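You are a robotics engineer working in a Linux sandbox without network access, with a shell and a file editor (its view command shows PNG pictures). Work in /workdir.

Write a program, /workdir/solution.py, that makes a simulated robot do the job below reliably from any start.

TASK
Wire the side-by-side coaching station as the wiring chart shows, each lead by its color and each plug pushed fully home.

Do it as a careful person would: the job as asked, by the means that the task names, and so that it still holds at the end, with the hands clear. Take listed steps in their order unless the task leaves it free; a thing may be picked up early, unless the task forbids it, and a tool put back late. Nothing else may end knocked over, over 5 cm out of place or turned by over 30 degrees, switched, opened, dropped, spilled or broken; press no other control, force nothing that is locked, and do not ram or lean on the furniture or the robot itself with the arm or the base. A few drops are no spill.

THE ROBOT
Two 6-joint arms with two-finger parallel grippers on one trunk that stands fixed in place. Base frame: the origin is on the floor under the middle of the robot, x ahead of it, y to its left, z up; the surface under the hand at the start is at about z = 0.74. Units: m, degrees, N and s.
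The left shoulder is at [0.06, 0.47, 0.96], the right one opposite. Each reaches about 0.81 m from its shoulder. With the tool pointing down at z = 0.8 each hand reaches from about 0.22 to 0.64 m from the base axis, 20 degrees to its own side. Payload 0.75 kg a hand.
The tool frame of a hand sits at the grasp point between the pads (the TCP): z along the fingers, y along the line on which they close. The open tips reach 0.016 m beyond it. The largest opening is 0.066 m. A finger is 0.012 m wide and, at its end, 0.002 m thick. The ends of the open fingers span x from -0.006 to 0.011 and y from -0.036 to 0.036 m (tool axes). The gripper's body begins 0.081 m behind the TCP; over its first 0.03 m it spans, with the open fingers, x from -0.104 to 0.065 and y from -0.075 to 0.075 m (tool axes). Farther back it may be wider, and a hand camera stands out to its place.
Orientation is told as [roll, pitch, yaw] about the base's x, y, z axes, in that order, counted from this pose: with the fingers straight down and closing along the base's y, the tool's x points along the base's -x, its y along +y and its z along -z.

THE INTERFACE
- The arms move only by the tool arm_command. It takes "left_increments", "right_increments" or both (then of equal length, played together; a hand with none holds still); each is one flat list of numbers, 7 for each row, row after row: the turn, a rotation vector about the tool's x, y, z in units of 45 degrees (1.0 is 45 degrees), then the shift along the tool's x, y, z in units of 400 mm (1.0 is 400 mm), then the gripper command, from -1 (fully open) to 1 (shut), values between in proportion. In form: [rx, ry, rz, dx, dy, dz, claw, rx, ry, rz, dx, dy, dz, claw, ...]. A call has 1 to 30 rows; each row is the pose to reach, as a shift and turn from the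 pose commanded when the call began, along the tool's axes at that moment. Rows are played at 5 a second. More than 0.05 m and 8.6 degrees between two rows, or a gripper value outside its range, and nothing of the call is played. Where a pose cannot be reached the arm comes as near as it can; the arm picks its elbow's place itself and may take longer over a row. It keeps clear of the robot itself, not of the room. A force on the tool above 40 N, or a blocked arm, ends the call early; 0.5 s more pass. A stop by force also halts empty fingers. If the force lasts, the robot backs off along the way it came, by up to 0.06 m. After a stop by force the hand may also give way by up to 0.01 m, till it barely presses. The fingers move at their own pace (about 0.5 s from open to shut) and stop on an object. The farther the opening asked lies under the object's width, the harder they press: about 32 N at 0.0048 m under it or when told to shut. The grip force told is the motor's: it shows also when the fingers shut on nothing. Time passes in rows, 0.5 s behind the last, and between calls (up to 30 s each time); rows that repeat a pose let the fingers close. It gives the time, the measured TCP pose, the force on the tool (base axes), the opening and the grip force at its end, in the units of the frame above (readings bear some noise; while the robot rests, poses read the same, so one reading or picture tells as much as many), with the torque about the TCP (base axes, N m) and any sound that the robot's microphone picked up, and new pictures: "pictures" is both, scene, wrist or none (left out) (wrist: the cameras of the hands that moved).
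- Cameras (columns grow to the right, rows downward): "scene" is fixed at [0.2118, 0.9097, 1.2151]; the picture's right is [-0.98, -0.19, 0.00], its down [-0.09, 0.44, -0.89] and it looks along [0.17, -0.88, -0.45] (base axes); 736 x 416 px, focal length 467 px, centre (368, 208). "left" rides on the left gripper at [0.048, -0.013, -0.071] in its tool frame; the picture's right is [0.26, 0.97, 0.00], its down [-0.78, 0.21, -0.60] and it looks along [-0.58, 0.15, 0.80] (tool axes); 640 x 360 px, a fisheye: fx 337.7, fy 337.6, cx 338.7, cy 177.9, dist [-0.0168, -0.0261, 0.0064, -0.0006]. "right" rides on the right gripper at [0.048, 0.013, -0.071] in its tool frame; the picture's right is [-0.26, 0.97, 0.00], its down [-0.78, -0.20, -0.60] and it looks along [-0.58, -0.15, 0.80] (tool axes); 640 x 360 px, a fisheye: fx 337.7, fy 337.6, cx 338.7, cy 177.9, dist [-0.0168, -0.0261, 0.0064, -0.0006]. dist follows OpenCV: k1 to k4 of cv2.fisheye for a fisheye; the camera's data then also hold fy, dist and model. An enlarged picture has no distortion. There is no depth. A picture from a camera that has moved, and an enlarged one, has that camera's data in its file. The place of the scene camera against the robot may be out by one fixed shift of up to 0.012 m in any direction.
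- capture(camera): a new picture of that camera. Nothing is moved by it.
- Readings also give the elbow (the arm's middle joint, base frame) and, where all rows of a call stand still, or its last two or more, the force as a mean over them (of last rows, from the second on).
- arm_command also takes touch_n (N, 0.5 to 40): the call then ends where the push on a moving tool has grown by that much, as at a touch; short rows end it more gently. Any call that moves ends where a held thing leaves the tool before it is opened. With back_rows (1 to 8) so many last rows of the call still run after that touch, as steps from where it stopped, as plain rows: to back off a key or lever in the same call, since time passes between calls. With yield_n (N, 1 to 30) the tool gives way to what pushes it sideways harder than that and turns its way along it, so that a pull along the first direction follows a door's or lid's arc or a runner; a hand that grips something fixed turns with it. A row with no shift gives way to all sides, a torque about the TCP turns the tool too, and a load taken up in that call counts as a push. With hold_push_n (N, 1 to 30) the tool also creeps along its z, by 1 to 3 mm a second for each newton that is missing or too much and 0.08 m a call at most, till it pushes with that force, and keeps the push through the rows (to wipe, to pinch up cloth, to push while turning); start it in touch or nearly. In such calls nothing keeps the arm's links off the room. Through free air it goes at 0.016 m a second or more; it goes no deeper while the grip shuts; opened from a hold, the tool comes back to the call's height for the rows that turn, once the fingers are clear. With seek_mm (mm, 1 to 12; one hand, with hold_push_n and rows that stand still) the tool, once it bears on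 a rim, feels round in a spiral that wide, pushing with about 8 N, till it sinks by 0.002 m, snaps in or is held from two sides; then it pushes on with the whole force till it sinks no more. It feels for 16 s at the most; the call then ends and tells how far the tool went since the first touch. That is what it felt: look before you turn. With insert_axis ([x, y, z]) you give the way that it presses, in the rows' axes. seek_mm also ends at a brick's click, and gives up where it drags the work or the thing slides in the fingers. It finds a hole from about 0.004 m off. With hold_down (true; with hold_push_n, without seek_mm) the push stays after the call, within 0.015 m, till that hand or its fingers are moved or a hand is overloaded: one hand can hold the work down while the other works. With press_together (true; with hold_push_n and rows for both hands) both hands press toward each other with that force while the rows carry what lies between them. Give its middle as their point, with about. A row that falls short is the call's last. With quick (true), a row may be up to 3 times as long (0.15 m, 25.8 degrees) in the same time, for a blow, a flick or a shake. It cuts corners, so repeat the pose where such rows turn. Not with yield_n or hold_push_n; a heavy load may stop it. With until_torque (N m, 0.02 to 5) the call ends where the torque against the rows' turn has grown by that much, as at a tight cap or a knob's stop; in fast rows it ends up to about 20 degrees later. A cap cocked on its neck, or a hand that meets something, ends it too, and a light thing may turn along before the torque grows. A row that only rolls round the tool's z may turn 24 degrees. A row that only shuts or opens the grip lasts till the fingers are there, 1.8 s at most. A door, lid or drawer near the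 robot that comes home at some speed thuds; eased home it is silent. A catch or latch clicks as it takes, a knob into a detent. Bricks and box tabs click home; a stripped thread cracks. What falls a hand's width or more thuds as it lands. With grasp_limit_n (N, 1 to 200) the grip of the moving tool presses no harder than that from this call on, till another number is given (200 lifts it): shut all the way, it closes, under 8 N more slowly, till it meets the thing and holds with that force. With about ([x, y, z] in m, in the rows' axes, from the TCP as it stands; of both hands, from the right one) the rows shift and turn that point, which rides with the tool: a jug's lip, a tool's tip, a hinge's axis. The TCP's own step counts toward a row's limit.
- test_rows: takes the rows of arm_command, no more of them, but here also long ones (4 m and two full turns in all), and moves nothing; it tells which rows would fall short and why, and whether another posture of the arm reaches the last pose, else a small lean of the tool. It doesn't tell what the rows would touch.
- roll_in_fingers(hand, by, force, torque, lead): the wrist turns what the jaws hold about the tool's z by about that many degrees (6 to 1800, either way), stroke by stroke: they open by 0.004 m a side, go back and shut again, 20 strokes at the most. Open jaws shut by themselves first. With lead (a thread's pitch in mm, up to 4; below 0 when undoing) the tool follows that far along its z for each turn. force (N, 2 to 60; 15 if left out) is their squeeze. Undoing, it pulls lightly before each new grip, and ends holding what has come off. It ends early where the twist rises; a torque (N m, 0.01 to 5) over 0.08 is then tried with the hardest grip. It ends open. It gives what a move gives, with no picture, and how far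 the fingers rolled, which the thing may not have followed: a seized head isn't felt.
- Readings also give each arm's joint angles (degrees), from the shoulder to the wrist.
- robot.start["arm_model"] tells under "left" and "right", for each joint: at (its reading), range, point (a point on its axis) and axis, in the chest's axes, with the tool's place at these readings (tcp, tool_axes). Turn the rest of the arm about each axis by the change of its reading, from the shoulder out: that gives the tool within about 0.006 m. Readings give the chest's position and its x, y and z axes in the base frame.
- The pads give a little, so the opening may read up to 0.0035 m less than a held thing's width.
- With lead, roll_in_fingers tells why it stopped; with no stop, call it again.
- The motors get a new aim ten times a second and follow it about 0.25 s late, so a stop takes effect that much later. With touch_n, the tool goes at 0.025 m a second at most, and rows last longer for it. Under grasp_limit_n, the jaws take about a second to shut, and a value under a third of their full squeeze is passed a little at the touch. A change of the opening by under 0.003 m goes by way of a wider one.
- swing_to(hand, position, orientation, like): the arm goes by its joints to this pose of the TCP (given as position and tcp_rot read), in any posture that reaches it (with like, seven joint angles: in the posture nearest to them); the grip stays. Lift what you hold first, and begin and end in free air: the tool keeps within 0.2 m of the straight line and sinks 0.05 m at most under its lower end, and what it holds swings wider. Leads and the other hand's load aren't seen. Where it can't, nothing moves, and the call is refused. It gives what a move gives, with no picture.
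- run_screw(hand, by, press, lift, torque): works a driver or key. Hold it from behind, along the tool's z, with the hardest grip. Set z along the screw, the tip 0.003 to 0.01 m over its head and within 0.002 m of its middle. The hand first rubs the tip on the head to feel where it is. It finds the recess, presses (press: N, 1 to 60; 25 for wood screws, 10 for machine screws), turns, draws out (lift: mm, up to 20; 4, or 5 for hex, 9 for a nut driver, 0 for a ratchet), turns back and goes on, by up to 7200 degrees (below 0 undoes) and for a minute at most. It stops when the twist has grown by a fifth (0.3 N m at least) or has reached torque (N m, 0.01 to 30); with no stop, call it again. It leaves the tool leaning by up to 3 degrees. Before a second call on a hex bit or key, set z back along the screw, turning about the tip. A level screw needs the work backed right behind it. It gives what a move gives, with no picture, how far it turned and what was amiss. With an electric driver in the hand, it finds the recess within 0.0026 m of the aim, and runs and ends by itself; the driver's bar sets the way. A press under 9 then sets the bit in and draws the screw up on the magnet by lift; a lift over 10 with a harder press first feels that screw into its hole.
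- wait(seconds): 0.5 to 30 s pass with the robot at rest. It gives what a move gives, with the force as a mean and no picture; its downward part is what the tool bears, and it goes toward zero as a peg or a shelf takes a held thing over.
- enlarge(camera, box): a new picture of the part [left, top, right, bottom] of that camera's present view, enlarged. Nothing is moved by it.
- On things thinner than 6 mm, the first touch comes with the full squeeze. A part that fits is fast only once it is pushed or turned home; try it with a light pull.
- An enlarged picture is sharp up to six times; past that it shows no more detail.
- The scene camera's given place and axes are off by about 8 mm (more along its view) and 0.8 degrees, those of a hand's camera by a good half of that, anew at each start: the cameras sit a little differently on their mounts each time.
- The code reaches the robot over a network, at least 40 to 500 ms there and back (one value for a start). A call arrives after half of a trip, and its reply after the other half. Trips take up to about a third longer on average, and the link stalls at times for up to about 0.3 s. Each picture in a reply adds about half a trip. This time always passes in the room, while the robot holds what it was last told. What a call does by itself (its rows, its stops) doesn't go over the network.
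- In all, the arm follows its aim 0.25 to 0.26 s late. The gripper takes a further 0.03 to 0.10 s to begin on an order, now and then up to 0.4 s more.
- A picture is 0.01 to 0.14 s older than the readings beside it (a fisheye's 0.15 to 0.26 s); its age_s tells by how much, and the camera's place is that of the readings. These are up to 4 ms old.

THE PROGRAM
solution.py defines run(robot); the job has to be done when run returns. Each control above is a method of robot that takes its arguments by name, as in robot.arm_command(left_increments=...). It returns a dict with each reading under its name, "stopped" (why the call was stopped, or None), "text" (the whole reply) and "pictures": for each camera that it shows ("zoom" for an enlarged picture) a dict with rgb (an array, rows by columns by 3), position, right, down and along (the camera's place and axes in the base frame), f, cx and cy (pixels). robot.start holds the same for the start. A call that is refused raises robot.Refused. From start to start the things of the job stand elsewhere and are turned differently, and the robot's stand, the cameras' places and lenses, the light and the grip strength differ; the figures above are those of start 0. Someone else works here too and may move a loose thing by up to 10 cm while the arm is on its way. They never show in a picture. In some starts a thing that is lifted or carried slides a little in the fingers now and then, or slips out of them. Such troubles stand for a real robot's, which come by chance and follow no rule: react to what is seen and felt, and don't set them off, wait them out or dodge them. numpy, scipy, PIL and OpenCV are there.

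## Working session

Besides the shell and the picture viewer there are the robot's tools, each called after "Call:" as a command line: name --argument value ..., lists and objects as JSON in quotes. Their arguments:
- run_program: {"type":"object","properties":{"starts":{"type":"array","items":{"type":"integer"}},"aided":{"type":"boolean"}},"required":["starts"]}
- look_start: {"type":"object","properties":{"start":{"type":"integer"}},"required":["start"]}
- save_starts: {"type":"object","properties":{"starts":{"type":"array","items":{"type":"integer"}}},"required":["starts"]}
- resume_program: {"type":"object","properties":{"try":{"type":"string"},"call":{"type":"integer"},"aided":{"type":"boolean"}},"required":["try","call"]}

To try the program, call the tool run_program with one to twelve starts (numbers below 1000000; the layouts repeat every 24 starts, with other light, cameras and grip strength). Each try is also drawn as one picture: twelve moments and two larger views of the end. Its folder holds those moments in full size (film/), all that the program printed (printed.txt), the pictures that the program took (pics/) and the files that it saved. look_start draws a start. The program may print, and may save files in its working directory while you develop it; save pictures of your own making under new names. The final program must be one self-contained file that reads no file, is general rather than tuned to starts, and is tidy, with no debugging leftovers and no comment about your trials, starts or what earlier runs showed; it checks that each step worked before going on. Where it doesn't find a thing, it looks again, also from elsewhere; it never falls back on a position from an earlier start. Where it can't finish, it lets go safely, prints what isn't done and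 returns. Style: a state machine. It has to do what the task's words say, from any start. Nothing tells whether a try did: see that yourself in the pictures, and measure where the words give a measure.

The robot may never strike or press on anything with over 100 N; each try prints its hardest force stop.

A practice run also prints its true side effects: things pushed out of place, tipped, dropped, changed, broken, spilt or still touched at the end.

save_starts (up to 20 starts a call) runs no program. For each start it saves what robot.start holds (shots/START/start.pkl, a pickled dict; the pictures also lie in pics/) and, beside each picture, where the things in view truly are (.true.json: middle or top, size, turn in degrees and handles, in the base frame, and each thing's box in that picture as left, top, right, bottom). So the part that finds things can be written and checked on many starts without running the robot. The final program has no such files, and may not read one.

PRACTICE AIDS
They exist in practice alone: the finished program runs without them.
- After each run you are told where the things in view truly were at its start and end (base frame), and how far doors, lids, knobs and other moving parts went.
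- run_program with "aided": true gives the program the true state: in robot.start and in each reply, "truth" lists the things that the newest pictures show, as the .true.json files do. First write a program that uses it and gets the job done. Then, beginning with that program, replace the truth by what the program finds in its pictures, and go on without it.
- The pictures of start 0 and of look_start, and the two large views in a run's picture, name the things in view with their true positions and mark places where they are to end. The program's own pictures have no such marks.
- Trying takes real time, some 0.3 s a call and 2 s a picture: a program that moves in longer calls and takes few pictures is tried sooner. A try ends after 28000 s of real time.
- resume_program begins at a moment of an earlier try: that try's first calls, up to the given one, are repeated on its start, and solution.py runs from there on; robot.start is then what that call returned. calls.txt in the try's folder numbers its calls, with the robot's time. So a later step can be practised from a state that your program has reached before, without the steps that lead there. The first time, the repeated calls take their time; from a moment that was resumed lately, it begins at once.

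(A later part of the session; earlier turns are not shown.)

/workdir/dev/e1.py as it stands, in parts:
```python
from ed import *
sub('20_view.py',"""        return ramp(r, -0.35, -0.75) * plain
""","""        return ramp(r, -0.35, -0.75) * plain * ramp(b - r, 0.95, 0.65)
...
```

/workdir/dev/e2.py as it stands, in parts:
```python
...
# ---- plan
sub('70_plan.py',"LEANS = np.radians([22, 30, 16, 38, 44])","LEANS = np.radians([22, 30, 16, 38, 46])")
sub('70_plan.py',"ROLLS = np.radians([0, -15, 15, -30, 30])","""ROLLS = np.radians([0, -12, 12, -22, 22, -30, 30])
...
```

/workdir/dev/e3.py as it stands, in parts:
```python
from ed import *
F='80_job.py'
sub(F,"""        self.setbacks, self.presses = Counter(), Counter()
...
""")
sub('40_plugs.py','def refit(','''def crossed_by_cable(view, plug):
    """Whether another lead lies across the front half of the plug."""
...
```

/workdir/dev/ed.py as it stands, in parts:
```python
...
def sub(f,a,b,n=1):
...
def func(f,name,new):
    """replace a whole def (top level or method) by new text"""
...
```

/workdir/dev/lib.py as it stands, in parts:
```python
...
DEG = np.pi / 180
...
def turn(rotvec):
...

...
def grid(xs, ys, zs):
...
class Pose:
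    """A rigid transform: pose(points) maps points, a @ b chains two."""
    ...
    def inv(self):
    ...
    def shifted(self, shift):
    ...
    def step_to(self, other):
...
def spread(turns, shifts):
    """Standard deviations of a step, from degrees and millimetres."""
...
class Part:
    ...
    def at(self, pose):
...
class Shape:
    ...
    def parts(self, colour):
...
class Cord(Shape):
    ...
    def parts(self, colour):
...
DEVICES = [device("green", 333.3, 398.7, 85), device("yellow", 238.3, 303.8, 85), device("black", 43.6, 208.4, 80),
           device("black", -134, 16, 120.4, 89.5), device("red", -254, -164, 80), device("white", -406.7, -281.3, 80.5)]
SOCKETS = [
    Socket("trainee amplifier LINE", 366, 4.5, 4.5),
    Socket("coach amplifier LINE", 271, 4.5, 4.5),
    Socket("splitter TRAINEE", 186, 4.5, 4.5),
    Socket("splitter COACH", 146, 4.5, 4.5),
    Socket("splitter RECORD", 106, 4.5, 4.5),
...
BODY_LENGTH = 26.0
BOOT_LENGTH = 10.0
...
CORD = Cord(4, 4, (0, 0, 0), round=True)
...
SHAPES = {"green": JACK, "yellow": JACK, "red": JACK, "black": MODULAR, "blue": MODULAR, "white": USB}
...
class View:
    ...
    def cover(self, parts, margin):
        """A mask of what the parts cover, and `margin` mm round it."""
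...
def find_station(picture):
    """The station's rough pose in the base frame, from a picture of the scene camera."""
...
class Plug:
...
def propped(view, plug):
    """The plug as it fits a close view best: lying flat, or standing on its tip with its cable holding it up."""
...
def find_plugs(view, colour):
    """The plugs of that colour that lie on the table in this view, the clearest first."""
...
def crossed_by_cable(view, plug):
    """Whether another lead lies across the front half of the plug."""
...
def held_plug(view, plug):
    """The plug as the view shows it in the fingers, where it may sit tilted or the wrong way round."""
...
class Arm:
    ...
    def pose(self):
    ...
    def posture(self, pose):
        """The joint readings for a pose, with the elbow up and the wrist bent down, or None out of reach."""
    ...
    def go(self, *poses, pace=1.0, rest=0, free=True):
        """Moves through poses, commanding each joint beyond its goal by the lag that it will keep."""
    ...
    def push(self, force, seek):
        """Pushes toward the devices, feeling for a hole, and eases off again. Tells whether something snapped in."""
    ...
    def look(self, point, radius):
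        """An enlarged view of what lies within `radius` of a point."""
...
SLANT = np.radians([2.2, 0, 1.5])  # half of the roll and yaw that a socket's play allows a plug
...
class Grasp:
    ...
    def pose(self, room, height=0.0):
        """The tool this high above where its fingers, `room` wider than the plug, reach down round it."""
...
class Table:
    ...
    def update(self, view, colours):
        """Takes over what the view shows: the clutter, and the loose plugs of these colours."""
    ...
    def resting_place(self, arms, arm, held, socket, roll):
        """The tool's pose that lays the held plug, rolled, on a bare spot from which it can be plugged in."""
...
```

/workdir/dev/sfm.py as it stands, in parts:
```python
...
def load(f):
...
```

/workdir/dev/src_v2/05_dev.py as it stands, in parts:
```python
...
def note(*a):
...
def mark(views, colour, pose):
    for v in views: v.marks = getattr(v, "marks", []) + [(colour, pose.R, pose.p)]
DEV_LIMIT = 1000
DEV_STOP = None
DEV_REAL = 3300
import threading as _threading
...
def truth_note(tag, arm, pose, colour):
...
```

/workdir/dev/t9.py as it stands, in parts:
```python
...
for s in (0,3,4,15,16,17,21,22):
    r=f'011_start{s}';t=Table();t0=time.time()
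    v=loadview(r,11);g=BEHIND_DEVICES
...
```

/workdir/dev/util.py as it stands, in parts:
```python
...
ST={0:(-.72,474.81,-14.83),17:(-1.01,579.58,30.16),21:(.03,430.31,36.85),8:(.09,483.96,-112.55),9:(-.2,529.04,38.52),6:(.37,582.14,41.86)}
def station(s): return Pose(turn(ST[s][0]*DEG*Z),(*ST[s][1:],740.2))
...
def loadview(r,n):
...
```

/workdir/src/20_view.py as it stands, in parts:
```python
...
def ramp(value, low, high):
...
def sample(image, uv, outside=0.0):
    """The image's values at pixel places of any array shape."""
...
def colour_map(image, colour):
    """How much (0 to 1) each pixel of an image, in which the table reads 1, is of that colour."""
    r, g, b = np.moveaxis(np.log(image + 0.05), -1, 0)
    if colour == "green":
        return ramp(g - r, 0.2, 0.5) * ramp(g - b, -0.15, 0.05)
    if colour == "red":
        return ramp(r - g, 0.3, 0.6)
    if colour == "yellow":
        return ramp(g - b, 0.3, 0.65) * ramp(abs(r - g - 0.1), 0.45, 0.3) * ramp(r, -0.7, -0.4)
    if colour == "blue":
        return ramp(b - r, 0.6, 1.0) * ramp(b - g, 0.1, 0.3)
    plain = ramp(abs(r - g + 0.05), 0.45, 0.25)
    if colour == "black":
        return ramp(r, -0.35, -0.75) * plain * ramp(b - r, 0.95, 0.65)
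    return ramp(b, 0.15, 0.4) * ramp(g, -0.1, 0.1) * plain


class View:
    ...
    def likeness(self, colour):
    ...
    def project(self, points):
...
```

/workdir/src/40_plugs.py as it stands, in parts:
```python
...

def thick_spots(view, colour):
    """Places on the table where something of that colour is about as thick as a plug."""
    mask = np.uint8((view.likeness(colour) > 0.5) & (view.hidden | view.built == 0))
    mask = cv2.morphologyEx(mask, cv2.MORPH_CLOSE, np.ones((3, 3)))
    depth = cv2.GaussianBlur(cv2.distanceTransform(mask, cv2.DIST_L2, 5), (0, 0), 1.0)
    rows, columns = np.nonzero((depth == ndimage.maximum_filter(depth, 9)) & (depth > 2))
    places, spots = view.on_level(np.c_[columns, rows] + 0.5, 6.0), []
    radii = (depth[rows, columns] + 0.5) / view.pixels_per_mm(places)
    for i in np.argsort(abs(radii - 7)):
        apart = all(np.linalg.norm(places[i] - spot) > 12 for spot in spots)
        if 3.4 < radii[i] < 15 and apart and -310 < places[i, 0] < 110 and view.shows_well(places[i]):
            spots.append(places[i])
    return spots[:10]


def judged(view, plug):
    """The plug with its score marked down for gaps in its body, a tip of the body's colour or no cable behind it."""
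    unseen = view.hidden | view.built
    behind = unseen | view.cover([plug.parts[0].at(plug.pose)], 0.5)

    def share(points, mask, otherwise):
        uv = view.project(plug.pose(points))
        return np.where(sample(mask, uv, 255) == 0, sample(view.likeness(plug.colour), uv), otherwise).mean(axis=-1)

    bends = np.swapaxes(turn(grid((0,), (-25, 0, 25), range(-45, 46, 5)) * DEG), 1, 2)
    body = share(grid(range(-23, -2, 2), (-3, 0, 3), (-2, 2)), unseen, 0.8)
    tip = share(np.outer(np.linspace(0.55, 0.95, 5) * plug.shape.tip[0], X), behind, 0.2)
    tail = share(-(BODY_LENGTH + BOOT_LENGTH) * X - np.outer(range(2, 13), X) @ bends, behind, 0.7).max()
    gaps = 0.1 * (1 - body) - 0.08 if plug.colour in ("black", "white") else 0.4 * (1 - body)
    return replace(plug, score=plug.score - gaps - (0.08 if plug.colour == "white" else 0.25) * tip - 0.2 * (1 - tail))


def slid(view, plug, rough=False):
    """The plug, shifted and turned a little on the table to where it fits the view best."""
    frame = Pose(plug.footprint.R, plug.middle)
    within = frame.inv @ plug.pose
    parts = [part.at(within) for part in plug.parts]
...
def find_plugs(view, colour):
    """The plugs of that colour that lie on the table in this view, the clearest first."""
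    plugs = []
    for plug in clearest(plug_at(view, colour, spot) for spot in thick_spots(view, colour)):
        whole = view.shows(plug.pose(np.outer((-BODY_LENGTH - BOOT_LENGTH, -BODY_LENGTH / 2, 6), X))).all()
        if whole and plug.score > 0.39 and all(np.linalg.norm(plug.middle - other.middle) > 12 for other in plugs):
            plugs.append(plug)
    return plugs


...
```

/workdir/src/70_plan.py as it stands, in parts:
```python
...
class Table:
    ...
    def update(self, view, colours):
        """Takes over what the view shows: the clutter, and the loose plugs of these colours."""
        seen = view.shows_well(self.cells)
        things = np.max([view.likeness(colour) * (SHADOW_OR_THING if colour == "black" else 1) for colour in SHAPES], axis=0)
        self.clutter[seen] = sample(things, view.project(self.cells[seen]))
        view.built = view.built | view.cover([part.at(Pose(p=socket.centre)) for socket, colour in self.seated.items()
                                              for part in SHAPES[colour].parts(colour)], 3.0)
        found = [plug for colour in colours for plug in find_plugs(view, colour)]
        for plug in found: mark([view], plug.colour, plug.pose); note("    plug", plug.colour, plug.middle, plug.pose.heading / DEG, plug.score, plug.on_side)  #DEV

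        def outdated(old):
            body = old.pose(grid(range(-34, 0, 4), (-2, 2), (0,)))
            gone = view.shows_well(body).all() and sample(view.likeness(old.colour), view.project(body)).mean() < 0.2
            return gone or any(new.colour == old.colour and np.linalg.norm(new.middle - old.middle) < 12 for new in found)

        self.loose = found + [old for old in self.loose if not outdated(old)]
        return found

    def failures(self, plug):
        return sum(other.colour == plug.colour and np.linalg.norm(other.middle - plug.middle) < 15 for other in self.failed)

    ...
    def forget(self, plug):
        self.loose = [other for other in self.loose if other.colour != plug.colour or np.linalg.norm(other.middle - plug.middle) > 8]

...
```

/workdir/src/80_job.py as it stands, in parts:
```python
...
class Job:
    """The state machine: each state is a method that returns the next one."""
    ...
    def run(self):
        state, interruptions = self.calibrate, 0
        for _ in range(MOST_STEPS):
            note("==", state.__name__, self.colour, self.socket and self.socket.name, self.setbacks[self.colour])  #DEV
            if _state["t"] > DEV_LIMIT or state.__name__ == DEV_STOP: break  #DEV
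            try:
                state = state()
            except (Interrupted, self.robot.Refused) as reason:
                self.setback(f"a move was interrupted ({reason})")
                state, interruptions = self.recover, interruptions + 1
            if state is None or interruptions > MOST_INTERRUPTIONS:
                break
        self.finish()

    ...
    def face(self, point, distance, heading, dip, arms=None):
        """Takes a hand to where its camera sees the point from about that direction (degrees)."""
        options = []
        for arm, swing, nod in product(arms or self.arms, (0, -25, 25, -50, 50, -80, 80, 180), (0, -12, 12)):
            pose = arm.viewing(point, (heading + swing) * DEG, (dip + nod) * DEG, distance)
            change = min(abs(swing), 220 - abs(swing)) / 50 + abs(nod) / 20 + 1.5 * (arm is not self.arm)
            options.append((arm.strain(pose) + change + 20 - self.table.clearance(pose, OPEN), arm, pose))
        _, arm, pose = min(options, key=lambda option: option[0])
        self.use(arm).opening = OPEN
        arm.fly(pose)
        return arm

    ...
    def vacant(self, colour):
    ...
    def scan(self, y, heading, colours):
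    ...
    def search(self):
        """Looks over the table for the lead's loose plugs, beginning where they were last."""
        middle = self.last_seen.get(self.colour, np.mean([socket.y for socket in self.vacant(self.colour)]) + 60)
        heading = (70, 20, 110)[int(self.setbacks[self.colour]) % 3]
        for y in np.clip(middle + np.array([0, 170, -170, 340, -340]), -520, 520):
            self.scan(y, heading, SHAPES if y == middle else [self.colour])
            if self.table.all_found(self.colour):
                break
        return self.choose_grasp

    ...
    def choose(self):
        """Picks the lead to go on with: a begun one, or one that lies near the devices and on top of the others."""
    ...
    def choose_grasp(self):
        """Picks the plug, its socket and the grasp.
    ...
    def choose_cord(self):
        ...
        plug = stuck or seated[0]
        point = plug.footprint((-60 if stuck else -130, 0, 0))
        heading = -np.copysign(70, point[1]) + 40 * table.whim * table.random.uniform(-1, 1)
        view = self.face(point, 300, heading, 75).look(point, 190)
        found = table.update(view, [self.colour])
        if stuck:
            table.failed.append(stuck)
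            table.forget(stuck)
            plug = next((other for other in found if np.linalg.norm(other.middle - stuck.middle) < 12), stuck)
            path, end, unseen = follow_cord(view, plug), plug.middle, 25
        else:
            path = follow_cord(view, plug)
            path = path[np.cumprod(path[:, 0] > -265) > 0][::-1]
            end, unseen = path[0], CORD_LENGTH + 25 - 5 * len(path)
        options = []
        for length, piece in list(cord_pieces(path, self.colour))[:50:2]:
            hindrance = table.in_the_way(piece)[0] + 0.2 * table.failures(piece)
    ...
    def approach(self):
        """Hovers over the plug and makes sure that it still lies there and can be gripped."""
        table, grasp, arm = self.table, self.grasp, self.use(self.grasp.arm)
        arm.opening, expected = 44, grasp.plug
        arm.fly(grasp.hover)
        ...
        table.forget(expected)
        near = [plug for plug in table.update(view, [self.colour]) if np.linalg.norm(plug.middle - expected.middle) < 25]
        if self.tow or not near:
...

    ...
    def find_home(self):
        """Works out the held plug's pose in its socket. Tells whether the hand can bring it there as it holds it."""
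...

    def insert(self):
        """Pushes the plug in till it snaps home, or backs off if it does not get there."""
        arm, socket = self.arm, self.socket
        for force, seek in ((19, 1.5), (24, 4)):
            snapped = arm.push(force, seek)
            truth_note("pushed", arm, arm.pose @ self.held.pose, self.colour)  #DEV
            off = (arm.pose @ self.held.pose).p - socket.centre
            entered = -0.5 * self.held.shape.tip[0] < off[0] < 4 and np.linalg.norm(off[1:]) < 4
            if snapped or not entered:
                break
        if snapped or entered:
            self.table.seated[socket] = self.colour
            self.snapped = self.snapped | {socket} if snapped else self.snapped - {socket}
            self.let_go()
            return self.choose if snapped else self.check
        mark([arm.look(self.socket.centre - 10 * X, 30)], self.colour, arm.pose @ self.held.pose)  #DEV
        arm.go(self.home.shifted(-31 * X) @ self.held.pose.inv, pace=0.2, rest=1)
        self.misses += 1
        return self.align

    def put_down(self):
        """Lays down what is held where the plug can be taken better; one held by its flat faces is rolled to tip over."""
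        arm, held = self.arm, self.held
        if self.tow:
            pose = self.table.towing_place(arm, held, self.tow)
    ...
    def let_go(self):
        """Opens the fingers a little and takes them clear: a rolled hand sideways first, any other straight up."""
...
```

```bash
cd /workdir/dev && cat > e4.py <<'E'
from ed import *
F='80_job.py'
func(F,'insert','''
    def insert(self):
        """Pushes the plug in till it snaps home, or backs off if it does not get there."""
        arm, socket, seated = self.arm, self.socket, self.table.seated
        seated[socket] = self.colour
        self.snapped.discard(socket)
        for force, seek in ((19, 1.5), (24, 4)):
            if arm.push(force, seek):
                truth_note("pushed", arm, arm.pose @ self.held.pose, self.colour)  #DEV
                self.snapped.add(socket)
                return self.let_go
            truth_note("pushed", arm, arm.pose @ self.held.pose, self.colour)  #DEV
            off = (arm.pose @ self.held.pose).p - socket.centre
            if not -0.5 * self.held.shape.tip[0] < off[0] < 4 or np.linalg.norm(off[1:]) > 4:
                mark([arm.look(self.socket.centre - 10 * X, 30)], self.colour, arm.pose @ self.held.pose)  #DEV
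                arm.go(self.home.shifted(-31 * X) @ self.held.pose.inv, pace=0.2, rest=1)
                if not self.holding:
                    break
                del seated[socket]
                self.misses += 1
                return self.align
        self.let_go()
        return self.check
''')
sub(F,"(0, -25, 25, -50, 50, -80, 80, 180), (0, -12, 12))","(0, -25, 25, -50, 50, -80, 80, 180), (0, -12, 12, -25))")
sub(F,"""        for y in np.clip(middle + np.array([0, 170, -170, 340, -340]), -520, 520):
            self.scan(y, heading, SHAPES if y == middle else [self.colour])
""","""        for offset in (0, 170, -170, 340, -340):
            self.scan(np.clip(middle + offset, -520, 520), heading, [self.colour] if offset else SHAPES)
""")
sub(F,"""                state, interruptions = self.recover, interruptions + 1
""","""                state, interruptions = self.recover, interruptions + 1
            except Exception: import traceback; note("!! BUG", traceback.format_exc().replace("\\n", " | ")[-700:]); state, interruptions = self.recover, interruptions + 5  #DEV
""")
sub('05_dev.py',"DEV_LIMIT = 1000","DEV_LIMIT = 1100")
sub('05_dev.py',"DEV_REAL = 3300","DEV_REAL = 3600")
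E
python e4.py && bash build.sh && cat > t11.py <<'E'
from util import *
import os
class R: pass
ST.update({4:(0,581,88),3:(0,535,80),15:(0,533,-12),22:(0,535,-25)})
lib.note=lambda *a:print('   ',*[np.round(x,1) if isinstance(x,(float,np.ndarray)) else x for x in a]) if a[0] in('order','grasp') else 0
for s in (0,3,4,17,21,22):
    r=R();r.start=pickle.load(open(f'/workdir/shots/{s}/start.pkl','rb'));lib.find_station=lambda p:station(s);J=Job(r);t=J.table
    J.wiring={k:c for k,c in zip(SOCKETS,'green yellow green yellow red black black blue red white white blue'.split())}
    for n in range(13,18):
        v=loadview(f'011_start{s}',n);v.built=v.cover(DEVICES,2.0);t.update(v,SHAPES)
    print('start',s)
    for k in range(6):
        t0=time.time();J.choose();nx=J.choose_grasp();print('  ',J.colour,nx.__name__,J.socket and J.socket.name,round(time.time()-t0,1))
        if J.grasp:
            g=J.grasp;a=J.arm=g.arm;a.q=a.posture(g.hover);a.gap=12;J.held=replace(g.plug,pose=g.pose(7).inv@g.axis)
            if not J.find_home():
                t0=time.time();p=t.resting_place(J.arms,a,J.held,J.socket,0);print('      rest',p and ((p@J.held.pose).p,(p@J.held.pose).heading/DEG),round(time.time()-t0,1))
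            elif abs(J.home.heading)>.01: print('      slant',J.home.heading/DEG)
        for k in J.vacant(J.colour): t.seated[k]=J.colour
E
python t11.py | grep -v order; python - <<'E'
import sys;sys.path.insert(0,'/workdir/dev')
from util import *
lib.note=print
for r,n,c in (('012_start4',59,'black'),('012_start21',45,'white'),('012_start0',72,'red'),('012_start0',74,'red'),('012_start0',18,'white')):
    v=loadview(r,n);t0=time.time();p=find_plugs(v,c)
    if p: p=propped(v,p[0]);print(n,p.score,p.pitch/DEG,crossed_by_cable(v,p),time.time()-t0)
for r,n,c in (('012_start22',34,'green'),('012_start22',19,'red'),('012_start0',29,'black')):
    v=loadview(r,n);p=Plug(c,Pose(*v.marks[0][1:]));q=held_plug(v,p);print(p.pose.step_to(q.pose)/spread(1,1))
print(crossed_by_cable(v,Plug('red',Pose(),shape=CORD)),Plug('red',Pose(),shape=CORD).parts[0].points.shape)
E
```

```text
start 0
    grasp right [ -61.1 -302.8    5. ] 87.1 lean 22.0 roll 0.0 False 0.5
   white approach hub USB 1.2
    grasp right [-107.7 -228.9    6.5] 83.9 lean 16.0 roll 0.0 False -0.9
   blue approach hub VOICE 1.1
    grasp left [-148.5  477.5    6. ] 110.7 lean 22.0 roll 0.0 False -2.1
   green approach splitter TRAINEE 1.4
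    grasp right [-82.2  -9.4   6. ] 92.5 lean 22.0 roll 0.0 False -2.8
    grasp right [-113.   107.6    6.5] 84.4 lean 22.0 roll 0.0 False -2.4
   black approach console AUDIO 1.6
    grasp left [-207.   351.8    6. ] 81.6 lean 22.0 roll 0.0 False -0.2
   yellow approach coach amplifier LINE 1.2
start 3
    grasp left [ 24.4 465.7   6. ] 116.2 lean 0.0 roll 0.0 False 1.7
   yellow approach splitter COACH 2.6
    grasp right [ -50.  -202.8    6.5] 60.8 lean 22.0 roll 0.0 False -1.4
   blue approach hub VOICE 1.4
    grasp left [-98.  466.9   6. ] 61.6 lean 22.0 roll 0.0 False -2.4
   green approach splitter TRAINEE 0.9
    grasp right [-94.1  -6.    6. ] 73.7 lean 30.0 roll 0.0 False -2.2
    grasp left [-249.8   36.     6.5] 108.8 lean 22.0 roll 12.0 False -1.2
   black approach splitter PHONE 1.1
    grasp right [-176.4 -233.3    5. ] 66.3 lean 22.0 roll 12.0 False -1.3
   white approach hub USB 1.2
start 4
    grasp left [-53.  260.8   6. ] 99.2 lean 22.0 roll -12.0 False 0.4
   green approach splitter TRAINEE 1.0
    grasp left [-63.2 445.3   6. ] 124.1 lean 16.0 roll -12.0 False -1.9
   yellow approach splitter COACH 1.1
    grasp right [ -48.3 -201.1    6.5] 60.2 lean 22.0 roll 0.0 False -1.5
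   blue approach hub VOICE 1.1
    grasp right [-34.4 -26.7   6. ] 75.8 lean 38.0 roll -22.0 False 1.7
    grasp left [-150.7   -1.9    6.5] -96.2 lean 22.0 roll 0.0 False -0.8
   black approach splitter PHONE 1.0
    grasp right [-213.2 -237.3    5. ] 87.0 lean 22.0 roll 0.0 False -2.2
start 17
    grasp left [ 21.6 443.9   6. ] 66.1 lean 22.0 roll -12.0 True 3.6
   yellow approach splitter COACH 3.0
      rest (array([-85. , 420. ,   6.3]), np.float64(59.99999999999998)) 0.1
    grasp right [ -51.  -272.6    6.5] 67.8 lean 22.0 roll 0.0 False -1.8
   blue approach hub VOICE 0.9
    grasp right [-55.2   6.2   6. ] 59.5 lean 38.0 roll 0.0 False -0.5
    grasp left [-159.1  -34.8    6.5] -107.3 lean 22.0 roll 0.0 False -1.0
   black approach splitter PHONE 1.7
    grasp right [-197.7 -174.9    5. ] 74.4 lean 22.0 roll 0.0 False -1.9
   white approach hub USB 1.2
    grasp left [-193.8  286.7    6. ] 123.7 lean 22.0 roll 0.0 False -0.9
   green approach splitter TRAINEE 1.3
start 21
    grasp left [-20.3 457.8   6. ] 98.5 lean 16.0 roll -12.0 False -0.4
   yellow approach splitter COACH 1.1
    grasp right [ -89.5 -211.6    6.5] 90.4 lean 16.0 roll 0.0 False -0.8
   blue approach hub VOICE 1.5
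    grasp right [-46.2  44.9   6. ] 104.9 lean 22.0 roll -22.0 False -1.6
    grasp right [-166.6   49.7    6.5] 126.2 lean 22.0 roll 0.0 False -2.7
   black approach console AUDIO 0.9
    grasp right [-177.1 -234.1    5. ] 99.9 lean 22.0 roll 0.0 False -1.8
   white approach hub USB 0.7
    grasp left [-201.2  391.5    6. ] 112.0 lean 22.0 roll 12.0 False -1.4
   green approach splitter TRAINEE 0.7
start 22
    grasp left [-42.8 358.3   6. ] 92.1 lean 16.0 roll -12.0 False 1.0
   yellow approach splitter COACH 1.0
    grasp left [-49.7 437.7   6. ] 89.9 lean 22.0 roll -12.0 False -2.0
   green approach splitter TRAINEE 1.0
    grasp right [-27.2  93.2   6. ] 111.9 lean 16.0 roll -30.0 False 1.3
    grasp right [-60.1 -31.7   6.5] 92.6 lean 22.0 roll -12.0 False 0.2
   black approach console AUDIO 1.5
    grasp right [ -94.8 -222.8    6.5] 108.9 lean 16.0 roll 0.0 False -1.4
   blue approach hub VOICE 1.2
    grasp right [-221.  -165.8    5. ] 88.7 lean 22.0 roll 0.0 False -2.1
45 0.5498494179023588 -0.0 True 0.43520092964172363
72 0.8378857429440859 23.99999999999999 False 0.5697171688079834
74 0.650949676641058 16.999999999999996 False 0.45052576065063477
    fits [ 0.06 -0.17  0.14  0.08  0.56]
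[ -0.63  -0.   179.77 -25.21   0.05  -0.02]
    fits [ 0.66  0.51  0.62  0.58 -0.05]
[-0.    0.    0.01 -0.04 -0.01  0.08]
    fits [0.68 0.57 0.59 0.51 0.01]
[-0.    0.02  0.03 -0.01  0.02  0.01]
True (72, 3)
```

```bash
cd /workdir/dev && python t8.py 011_start4,15,black,-150,0 011_start17,15,black,-159,-34 011_start4,13,white,-255,-237 011_start15,13,white,-250,-224 | cut -c1-200
```

```text
011_start4 15 [-151.82    3.29    6.  ] [-150.66   -1.9     6.5 ] -96 0.42
011_start4 15 [-196.27   14.39    6.  ] [-204.16   26.12    6.5 ] 116 0.33
011_start4 15 [-197.75   -8.4     6.  ] [-200.83    5.68    6.5 ] -99 0.31
011_start4 15 [20.47 23.66  6.  ] [16.37 15.11  6.5 ] -149 0.28
011_start4 15 [-144.91  -24.17    6.  ] [-135.63  -39.64    6.5 ] -67 0.28
011_start4 15 [-203.2    37.13    6.  ] [-200.8    14.51    6.5 ] 102 0.14
[[-0.6585848927497864, -0.660026490688324, -0.6195427179336548], [-0.6425308585166931, -0.647949755191803, -0.5946341753005981], [-0.6926265954971313, -0.6932885646820068, -0.6281154155731201]]
011_start17 15 [-295.09  142.47    6.  ] [-296.82  128.64    6.5 ] 91 0.64
011_start17 15 [-159.45  -28.87    6.  ] [-159.08  -34.76    6.5 ] -107 0.44
011_start17 15 [-201.25  -30.75    6.  ] [-206.66  -40.45    6.5 ] -107 0.37
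011_start17 15 [-205.19  -50.98    6.  ] [-206.53  -40.      6.5 ] -106 0.37
011_start17 15 [-220.35  -80.94    6.  ] [-235.43  -84.15    6.5 ] -165 0.24
[[-0.6413369178771973, -0.6699145436286926, -0.6278195977210999], [-0.6697392463684082, -0.7042549848556519, -0.6676867008209229], [-0.6348706483840942, -0.6508241891860962, -0.6108261346817017]]
011_start4 13 [-240.26 -231.52    6.  ] [-238.84 -230.24    8.  ] 85 0.72
011_start4 13 [-213.69 -239.49    6.  ] [-213.15 -237.29    5.  ] 87 0.68
[[0.05937273055315018, 0.049260832369327545, 0.05043147876858711], [0.039669789373874664, 0.03540351614356041, 0.012829385697841644], [0.04180531948804855, 0.03040006197988987, 0.019268948584794998]]
011_start15 13 [-125.58 -254.17    6.  ] [-132.8  -258.96    5.  ] -162 0.13
011_start15 13 [-208.59 -228.3     6.  ] [-203.22 -224.15    5.  ] 66 0.55
011_start15 13 [-204.   -214.97    6.  ] [-203.22 -224.31    5.  ] 65 0.54
011_start15 13 [ -81.48 -237.8     6.  ] [ -86.05 -244.91    5.  ] -137 0.1
[[-1.0466557741165161, -1.1921203136444092, -1.649278998374939], [-1.0812112092971802, -1.2077202796936035, -1.6824705600738525], [-1.2731586694717407, -1.398136019706726, -1.8104798793792725]]
```

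View /workdir/v/a.png

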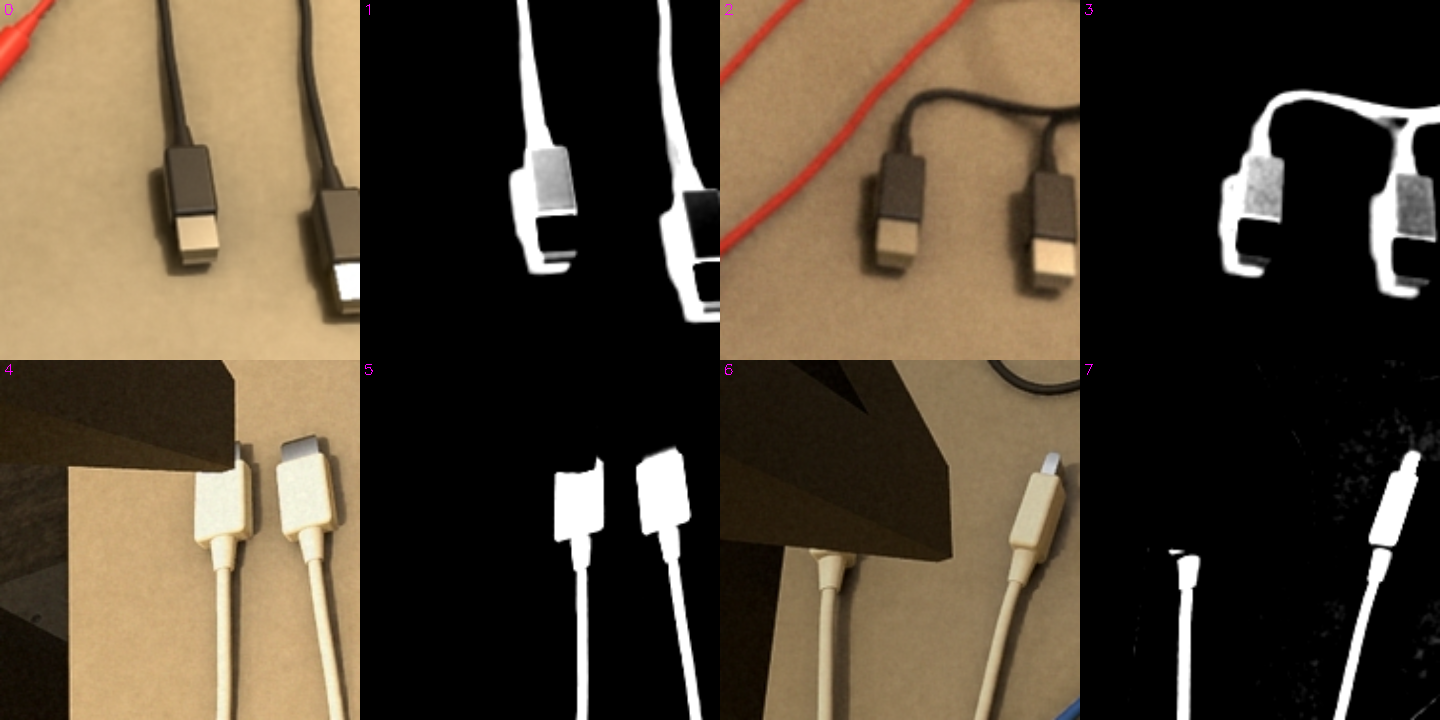

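```bash
cd /workdir/dev && cat > e5.py <<'E'
from ed import *
func('40_plugs.py','judged','''
def judged(view, plug):
    """The plug with its score marked down for gaps in its body, for its own colour ahead of it and for no cable behind it."""
    unseen = view.hidden | view.built
    behind = unseen | view.cover([plug.parts[0].at(plug.pose)], 0.5)

    def share(points, mask, otherwise):
        uv = view.project(plug.pose(points))
        seen = sample(mask, uv, 255) == 0
        return np.max((np.sum(sample(view.likeness(plug.colour), uv) * seen, axis=-1) + otherwise) / (seen.sum(axis=-1) + 1))

    def fan(start, lengths, pitches, swing):
        bends = turn(grid((0,), pitches, range(-swing, swing + 1, 5)) * DEG)
        return start * X + np.outer(lengths, X) @ np.swapaxes(bends, 1, 2)

    body = share(grid(range(-23, -2, 2), (-3, 0, 3), (-2, 2)), unseen, 0.8)
    ahead = share(fan(0, range(12 if plug.colour == "white" else 7, 26, 2), (0,), 5), behind, 0)
    tail = share(fan(-BODY_LENGTH - BOOT_LENGTH, range(-15, -2), (-25, 0, 25), 45), behind, 0.8)
    gaps = 0.1 * (1 - body) - 0.08 if plug.colour in ("black", "white") else 0.4 * (1 - body)
    return replace(plug, score=plug.score - gaps - 0.25 * ahead - 0.2 * (1 - tail))
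''')
sub('70_plan.py',"""        self.loose = found + [old for old in self.loose if not outdated(old)]
""","""        kept = [old for old in self.loose if not outdated(old)]
        self.loose = kept + [new for new in found if not any(new.is_at(old, 12) for old in kept)]
""")
sub('70_plan.py',"return gone or any(new.colour == old.colour and np.linalg.norm(new.middle - old.middle) < 12 for new in found)",
 "return gone or any(new.is_at(old, 12) and (new.score > old.score - 0.1 or not new.is_at(old, 7)) for new in found)")
sub('70_plan.py',"return sum(other.colour == plug.colour and np.linalg.norm(other.middle - plug.middle) < 15 for other in self.failed)","return sum(plug.is_at(other, 15) for other in self.failed)")
sub('70_plan.py',"if other.colour != plug.colour or np.linalg.norm(other.middle - plug.middle) > 8]","if not plug.is_at(other, 8)]")
sub('40_plugs.py',"all(np.linalg.norm(plug.middle - other.middle) > 12 for other in plugs)","not any(plug.is_at(other, 12) for other in plugs)")
sub('80_job.py',"if np.linalg.norm(other.middle - stuck.middle) < 12)","if other.is_at(stuck, 12))")
sub('80_job.py',"if np.linalg.norm(plug.middle - expected.middle) < 25]","if plug.is_at(expected, 25)]")
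sub('40_plugs.py','''

def thick_spots''','''
    def is_at(self, other, within):
        return self.colour == other.colour and np.linalg.norm(self.middle - other.middle) < within


def thick_spots''')
sub('20_view.py',"ramp(r, -0.35, -0.75) * plain","ramp(r, -0.28, -0.62) * plain")
E
python e5.py && bash build.sh && python t9.py | grep -v worst;  python t8.py 011_start4,15,black,-150,0 011_start17,15,black,-159,-34  011_start15,13,white,-250,-224 012_start4,59,black,-150,27 | grep start
```

```text
   6.2 green:(-193 461 0.68),(-148 477 0.66) yellow:(-206 351 0.65),(-159 343 0.59) red:(-82 -9 0.75),(-130 -10 0.68) black:(-113 107 0.66),(-160 111 0.58) blue:(-155 -225 0.64),(-107 -228 0.62) white:(-109 -300 0.62),(-61 -302 0.53)
   6.7 green:(-139 489 0.72),(-97 466 0.69) yellow:(-15 371 0.46),(-18 444 0.72),(24 465 0.72) red:(-133 2 0.74),(-94 -6 0.74) black:(-202 45 0.66),(-249 36 0.62) blue:(-50 -202 0.65),(-92 -179 0.64) white:(-219 -212 0.63),(-176 -233 0.57)
   6.0 green:(-53 260 0.68),(-100 253 0.64) yellow:(-63 445 0.75),(-103 418 0.73) red:(-34 -26 0.78),(-78 -36 0.71) black:(-153 3 0.70),(-203 10 0.62) blue:(-48 -201 0.63),(-81 -187 0.61) white:(-213 -237 0.68)
   6.9 green:(-243 254 0.63),(-195 253 0.63) yellow:(-72 267 0.73),(-120 265 0.73) red:(-60 27 0.75),(-107 38 0.73) black:(-204 57 0.60),(-252 49 0.56) blue:(-95 -254 0.61),(-143 -263 0.50) white:(-204 -225 0.59)
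   7.5 green:(-194 436 0.63),(-234 410 0.61) yellow:(-101 368 0.76),(-54 369 0.75) red:(-92 -23 0.68),(-52 5 0.64) black:(-158 49 0.74),(-295 -130 0.41),(-206 47 0.57) blue:(-143 -205 0.56),(-103 -180 0.55) white:(-55 -313 0.69),(-105 -316 0.63)
   6.2 green:(-233 261 0.63),(-193 286 0.56) yellow:(-22 463 0.70),(21 443 0.65) red:(-96 30 0.71),(-55 6 0.69) black:(-208 -33 0.63),(-158 -34 0.46) blue:(-96 -255 0.63),(-51 -272 0.54) white:(-197 -175 0.76),(-243 -162 0.73)
   5.8 green:(-201 391 0.63) yellow:(-67 450 0.71),(-20 457 0.62) red:(-92 32 0.79),(-46 44 0.78) black:(-205 21 0.69),(-166 49 0.69) blue:(-137 -213 0.65),(-89 -211 0.60) white:(-177 -234 0.72),(-224 -241 0.60)
   5.6 green:(-89 471 0.71),(-49 437 0.71) yellow:(-93 357 0.74),(-42 358 0.73) red:(-27 93 0.75),(-71 75 0.74) black:(-107 -34 0.69),(-60 -31 0.63) blue:(-140 -238 0.60),(-94 -222 0.59) white:(-172 -166 0.74),(-221 -165 0.68)
011_start4 15 [-197.08   17.19    6.  ] [-203.92   26.4     6.5 ] 116 0.33
011_start4 15 [-197.75   -8.4     6.  ] [-200.53   -5.43    6.5 ] 110 0.3
011_start4 15 [-151.82    3.29    6.  ] [-153.73    2.78    6.5 ] 106 0.44
011_start4 15 [19.79 23.54  6.  ] [15.83 15.    6.5 ] -150 0.38
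011_start4 15 [-194.23  -21.94    6.  ] [-199.5   -18.76    6.5 ] 103 0.26
011_start4 15 [-155.66   29.84    6.  ] [-150.58    7.85    6.5 ] 103 0.25
011_start4 15 [-143.26  -30.19    6.  ] [-135.36  -41.06    6.5 ] -66 0.29
011_start4 15 [-203.2    37.13    6.  ] [-200.45   14.55    6.5 ] 103 0.26
011_start4 15 [-148.76   19.36    6.  ] [-154.24   19.55    6.5 ] 116 0.3
011_start17 15 [-295.09  142.47    6.  ] [-296.82  128.64    6.5 ] 91 0.7
011_start17 15 [-159.45  -28.87    6.  ] [-158.92  -34.75    6.5 ] -107 0.46
011_start17 15 [-207.2   -35.95    6.  ] [-208.39  -33.61    6.5 ] 98 0.37
011_start17 15 [-220.35  -80.94    6.  ] [-234.59  -84.39    6.5 ] -165 0.23
011_start17 15 [-196.37  -73.14    6.  ] [-193.1   -68.75    6.5 ] 22 0.2
011_start17 15 [-205.68   -6.07    6.  ] [-206.98  -18.59    6.5 ] 107 0.3
011_start15 13 [-125.58 -254.17    6.  ] [-135.95 -258.88    8.  ] -165 0.15
011_start15 13 [-208.59 -228.3     6.  ] [-204.56 -225.81    8.  ] 70 0.59
011_start15 13 [-204.   -214.97    6.  ] [-204.65 -225.91    8.  ] 69 0.59
011_start15 13 [ -81.48 -237.8     6.  ] [ -93.25 -251.12    5.  ] 49 0.12
012_start4 59 [-150.25   42.97    6.  ] [-148.86   31.89    6.5 ] 98 0.44
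012_start4 59 [-151.81   20.2     6.  ] [-147.83   24.93    6.5 ] 97 0.3
012_start4 59 [-145.88    6.87    6.  ] [-148.     24.94    6.5 ] 96 0.29
```

```bash
cd /workdir/dev && python - <<'E'
import sys;sys.path.insert(0,'/workdir/dev')
from util import *
st=pickle.load(open('stations.pkl','rb'));o=[]
for s in range(24):
    S=find_station(pickle.load(open(f'../shots/{s}/start.pkl','rb'))['pictures']['scene']);o.append(f'{s}:{(S.p-st[s].p)[:2].round()}{S.heading/DEG:.1f}')
print(*o)
E
python t9.py | grep worst | cut -c1-8 | tr '\n' ' '
```

```text
0:[ 1. -4.]-0.1 1:[ 7. 11.]-0.1 2:[3. 9.]-0.1 3:[1. 5.]-0.3 4:[1. 6.]-0.2 5:[-2.  1.]-0.4 6:[ 3. -0.]0.0 7:[-0.  5.]0.3 8:[ 2. -9.]-0.5 9:[-2.  0.]1.0 10:[3. 7.]0.3 11:[1. 5.]0.4 12:[2. 9.]0.2 13:[  6. -16.]-0.7 14:[1. 4.]0.6 15:[ 6. 11.]0.4 16:[ 3. -9.]0.0 17:[2. 4.]0.2 18:[1. 6.]0.6 19:[10. 19.]1.2 20:[ 2. -6.]-0.1 21:[1. 4.]0.4 22:[-1.  5.]-0.2 23:[0. 5.]-0.5
0 True [ 3 True [ 4 True [ 15 True  16 True  17 True  21 True  22 True  
```

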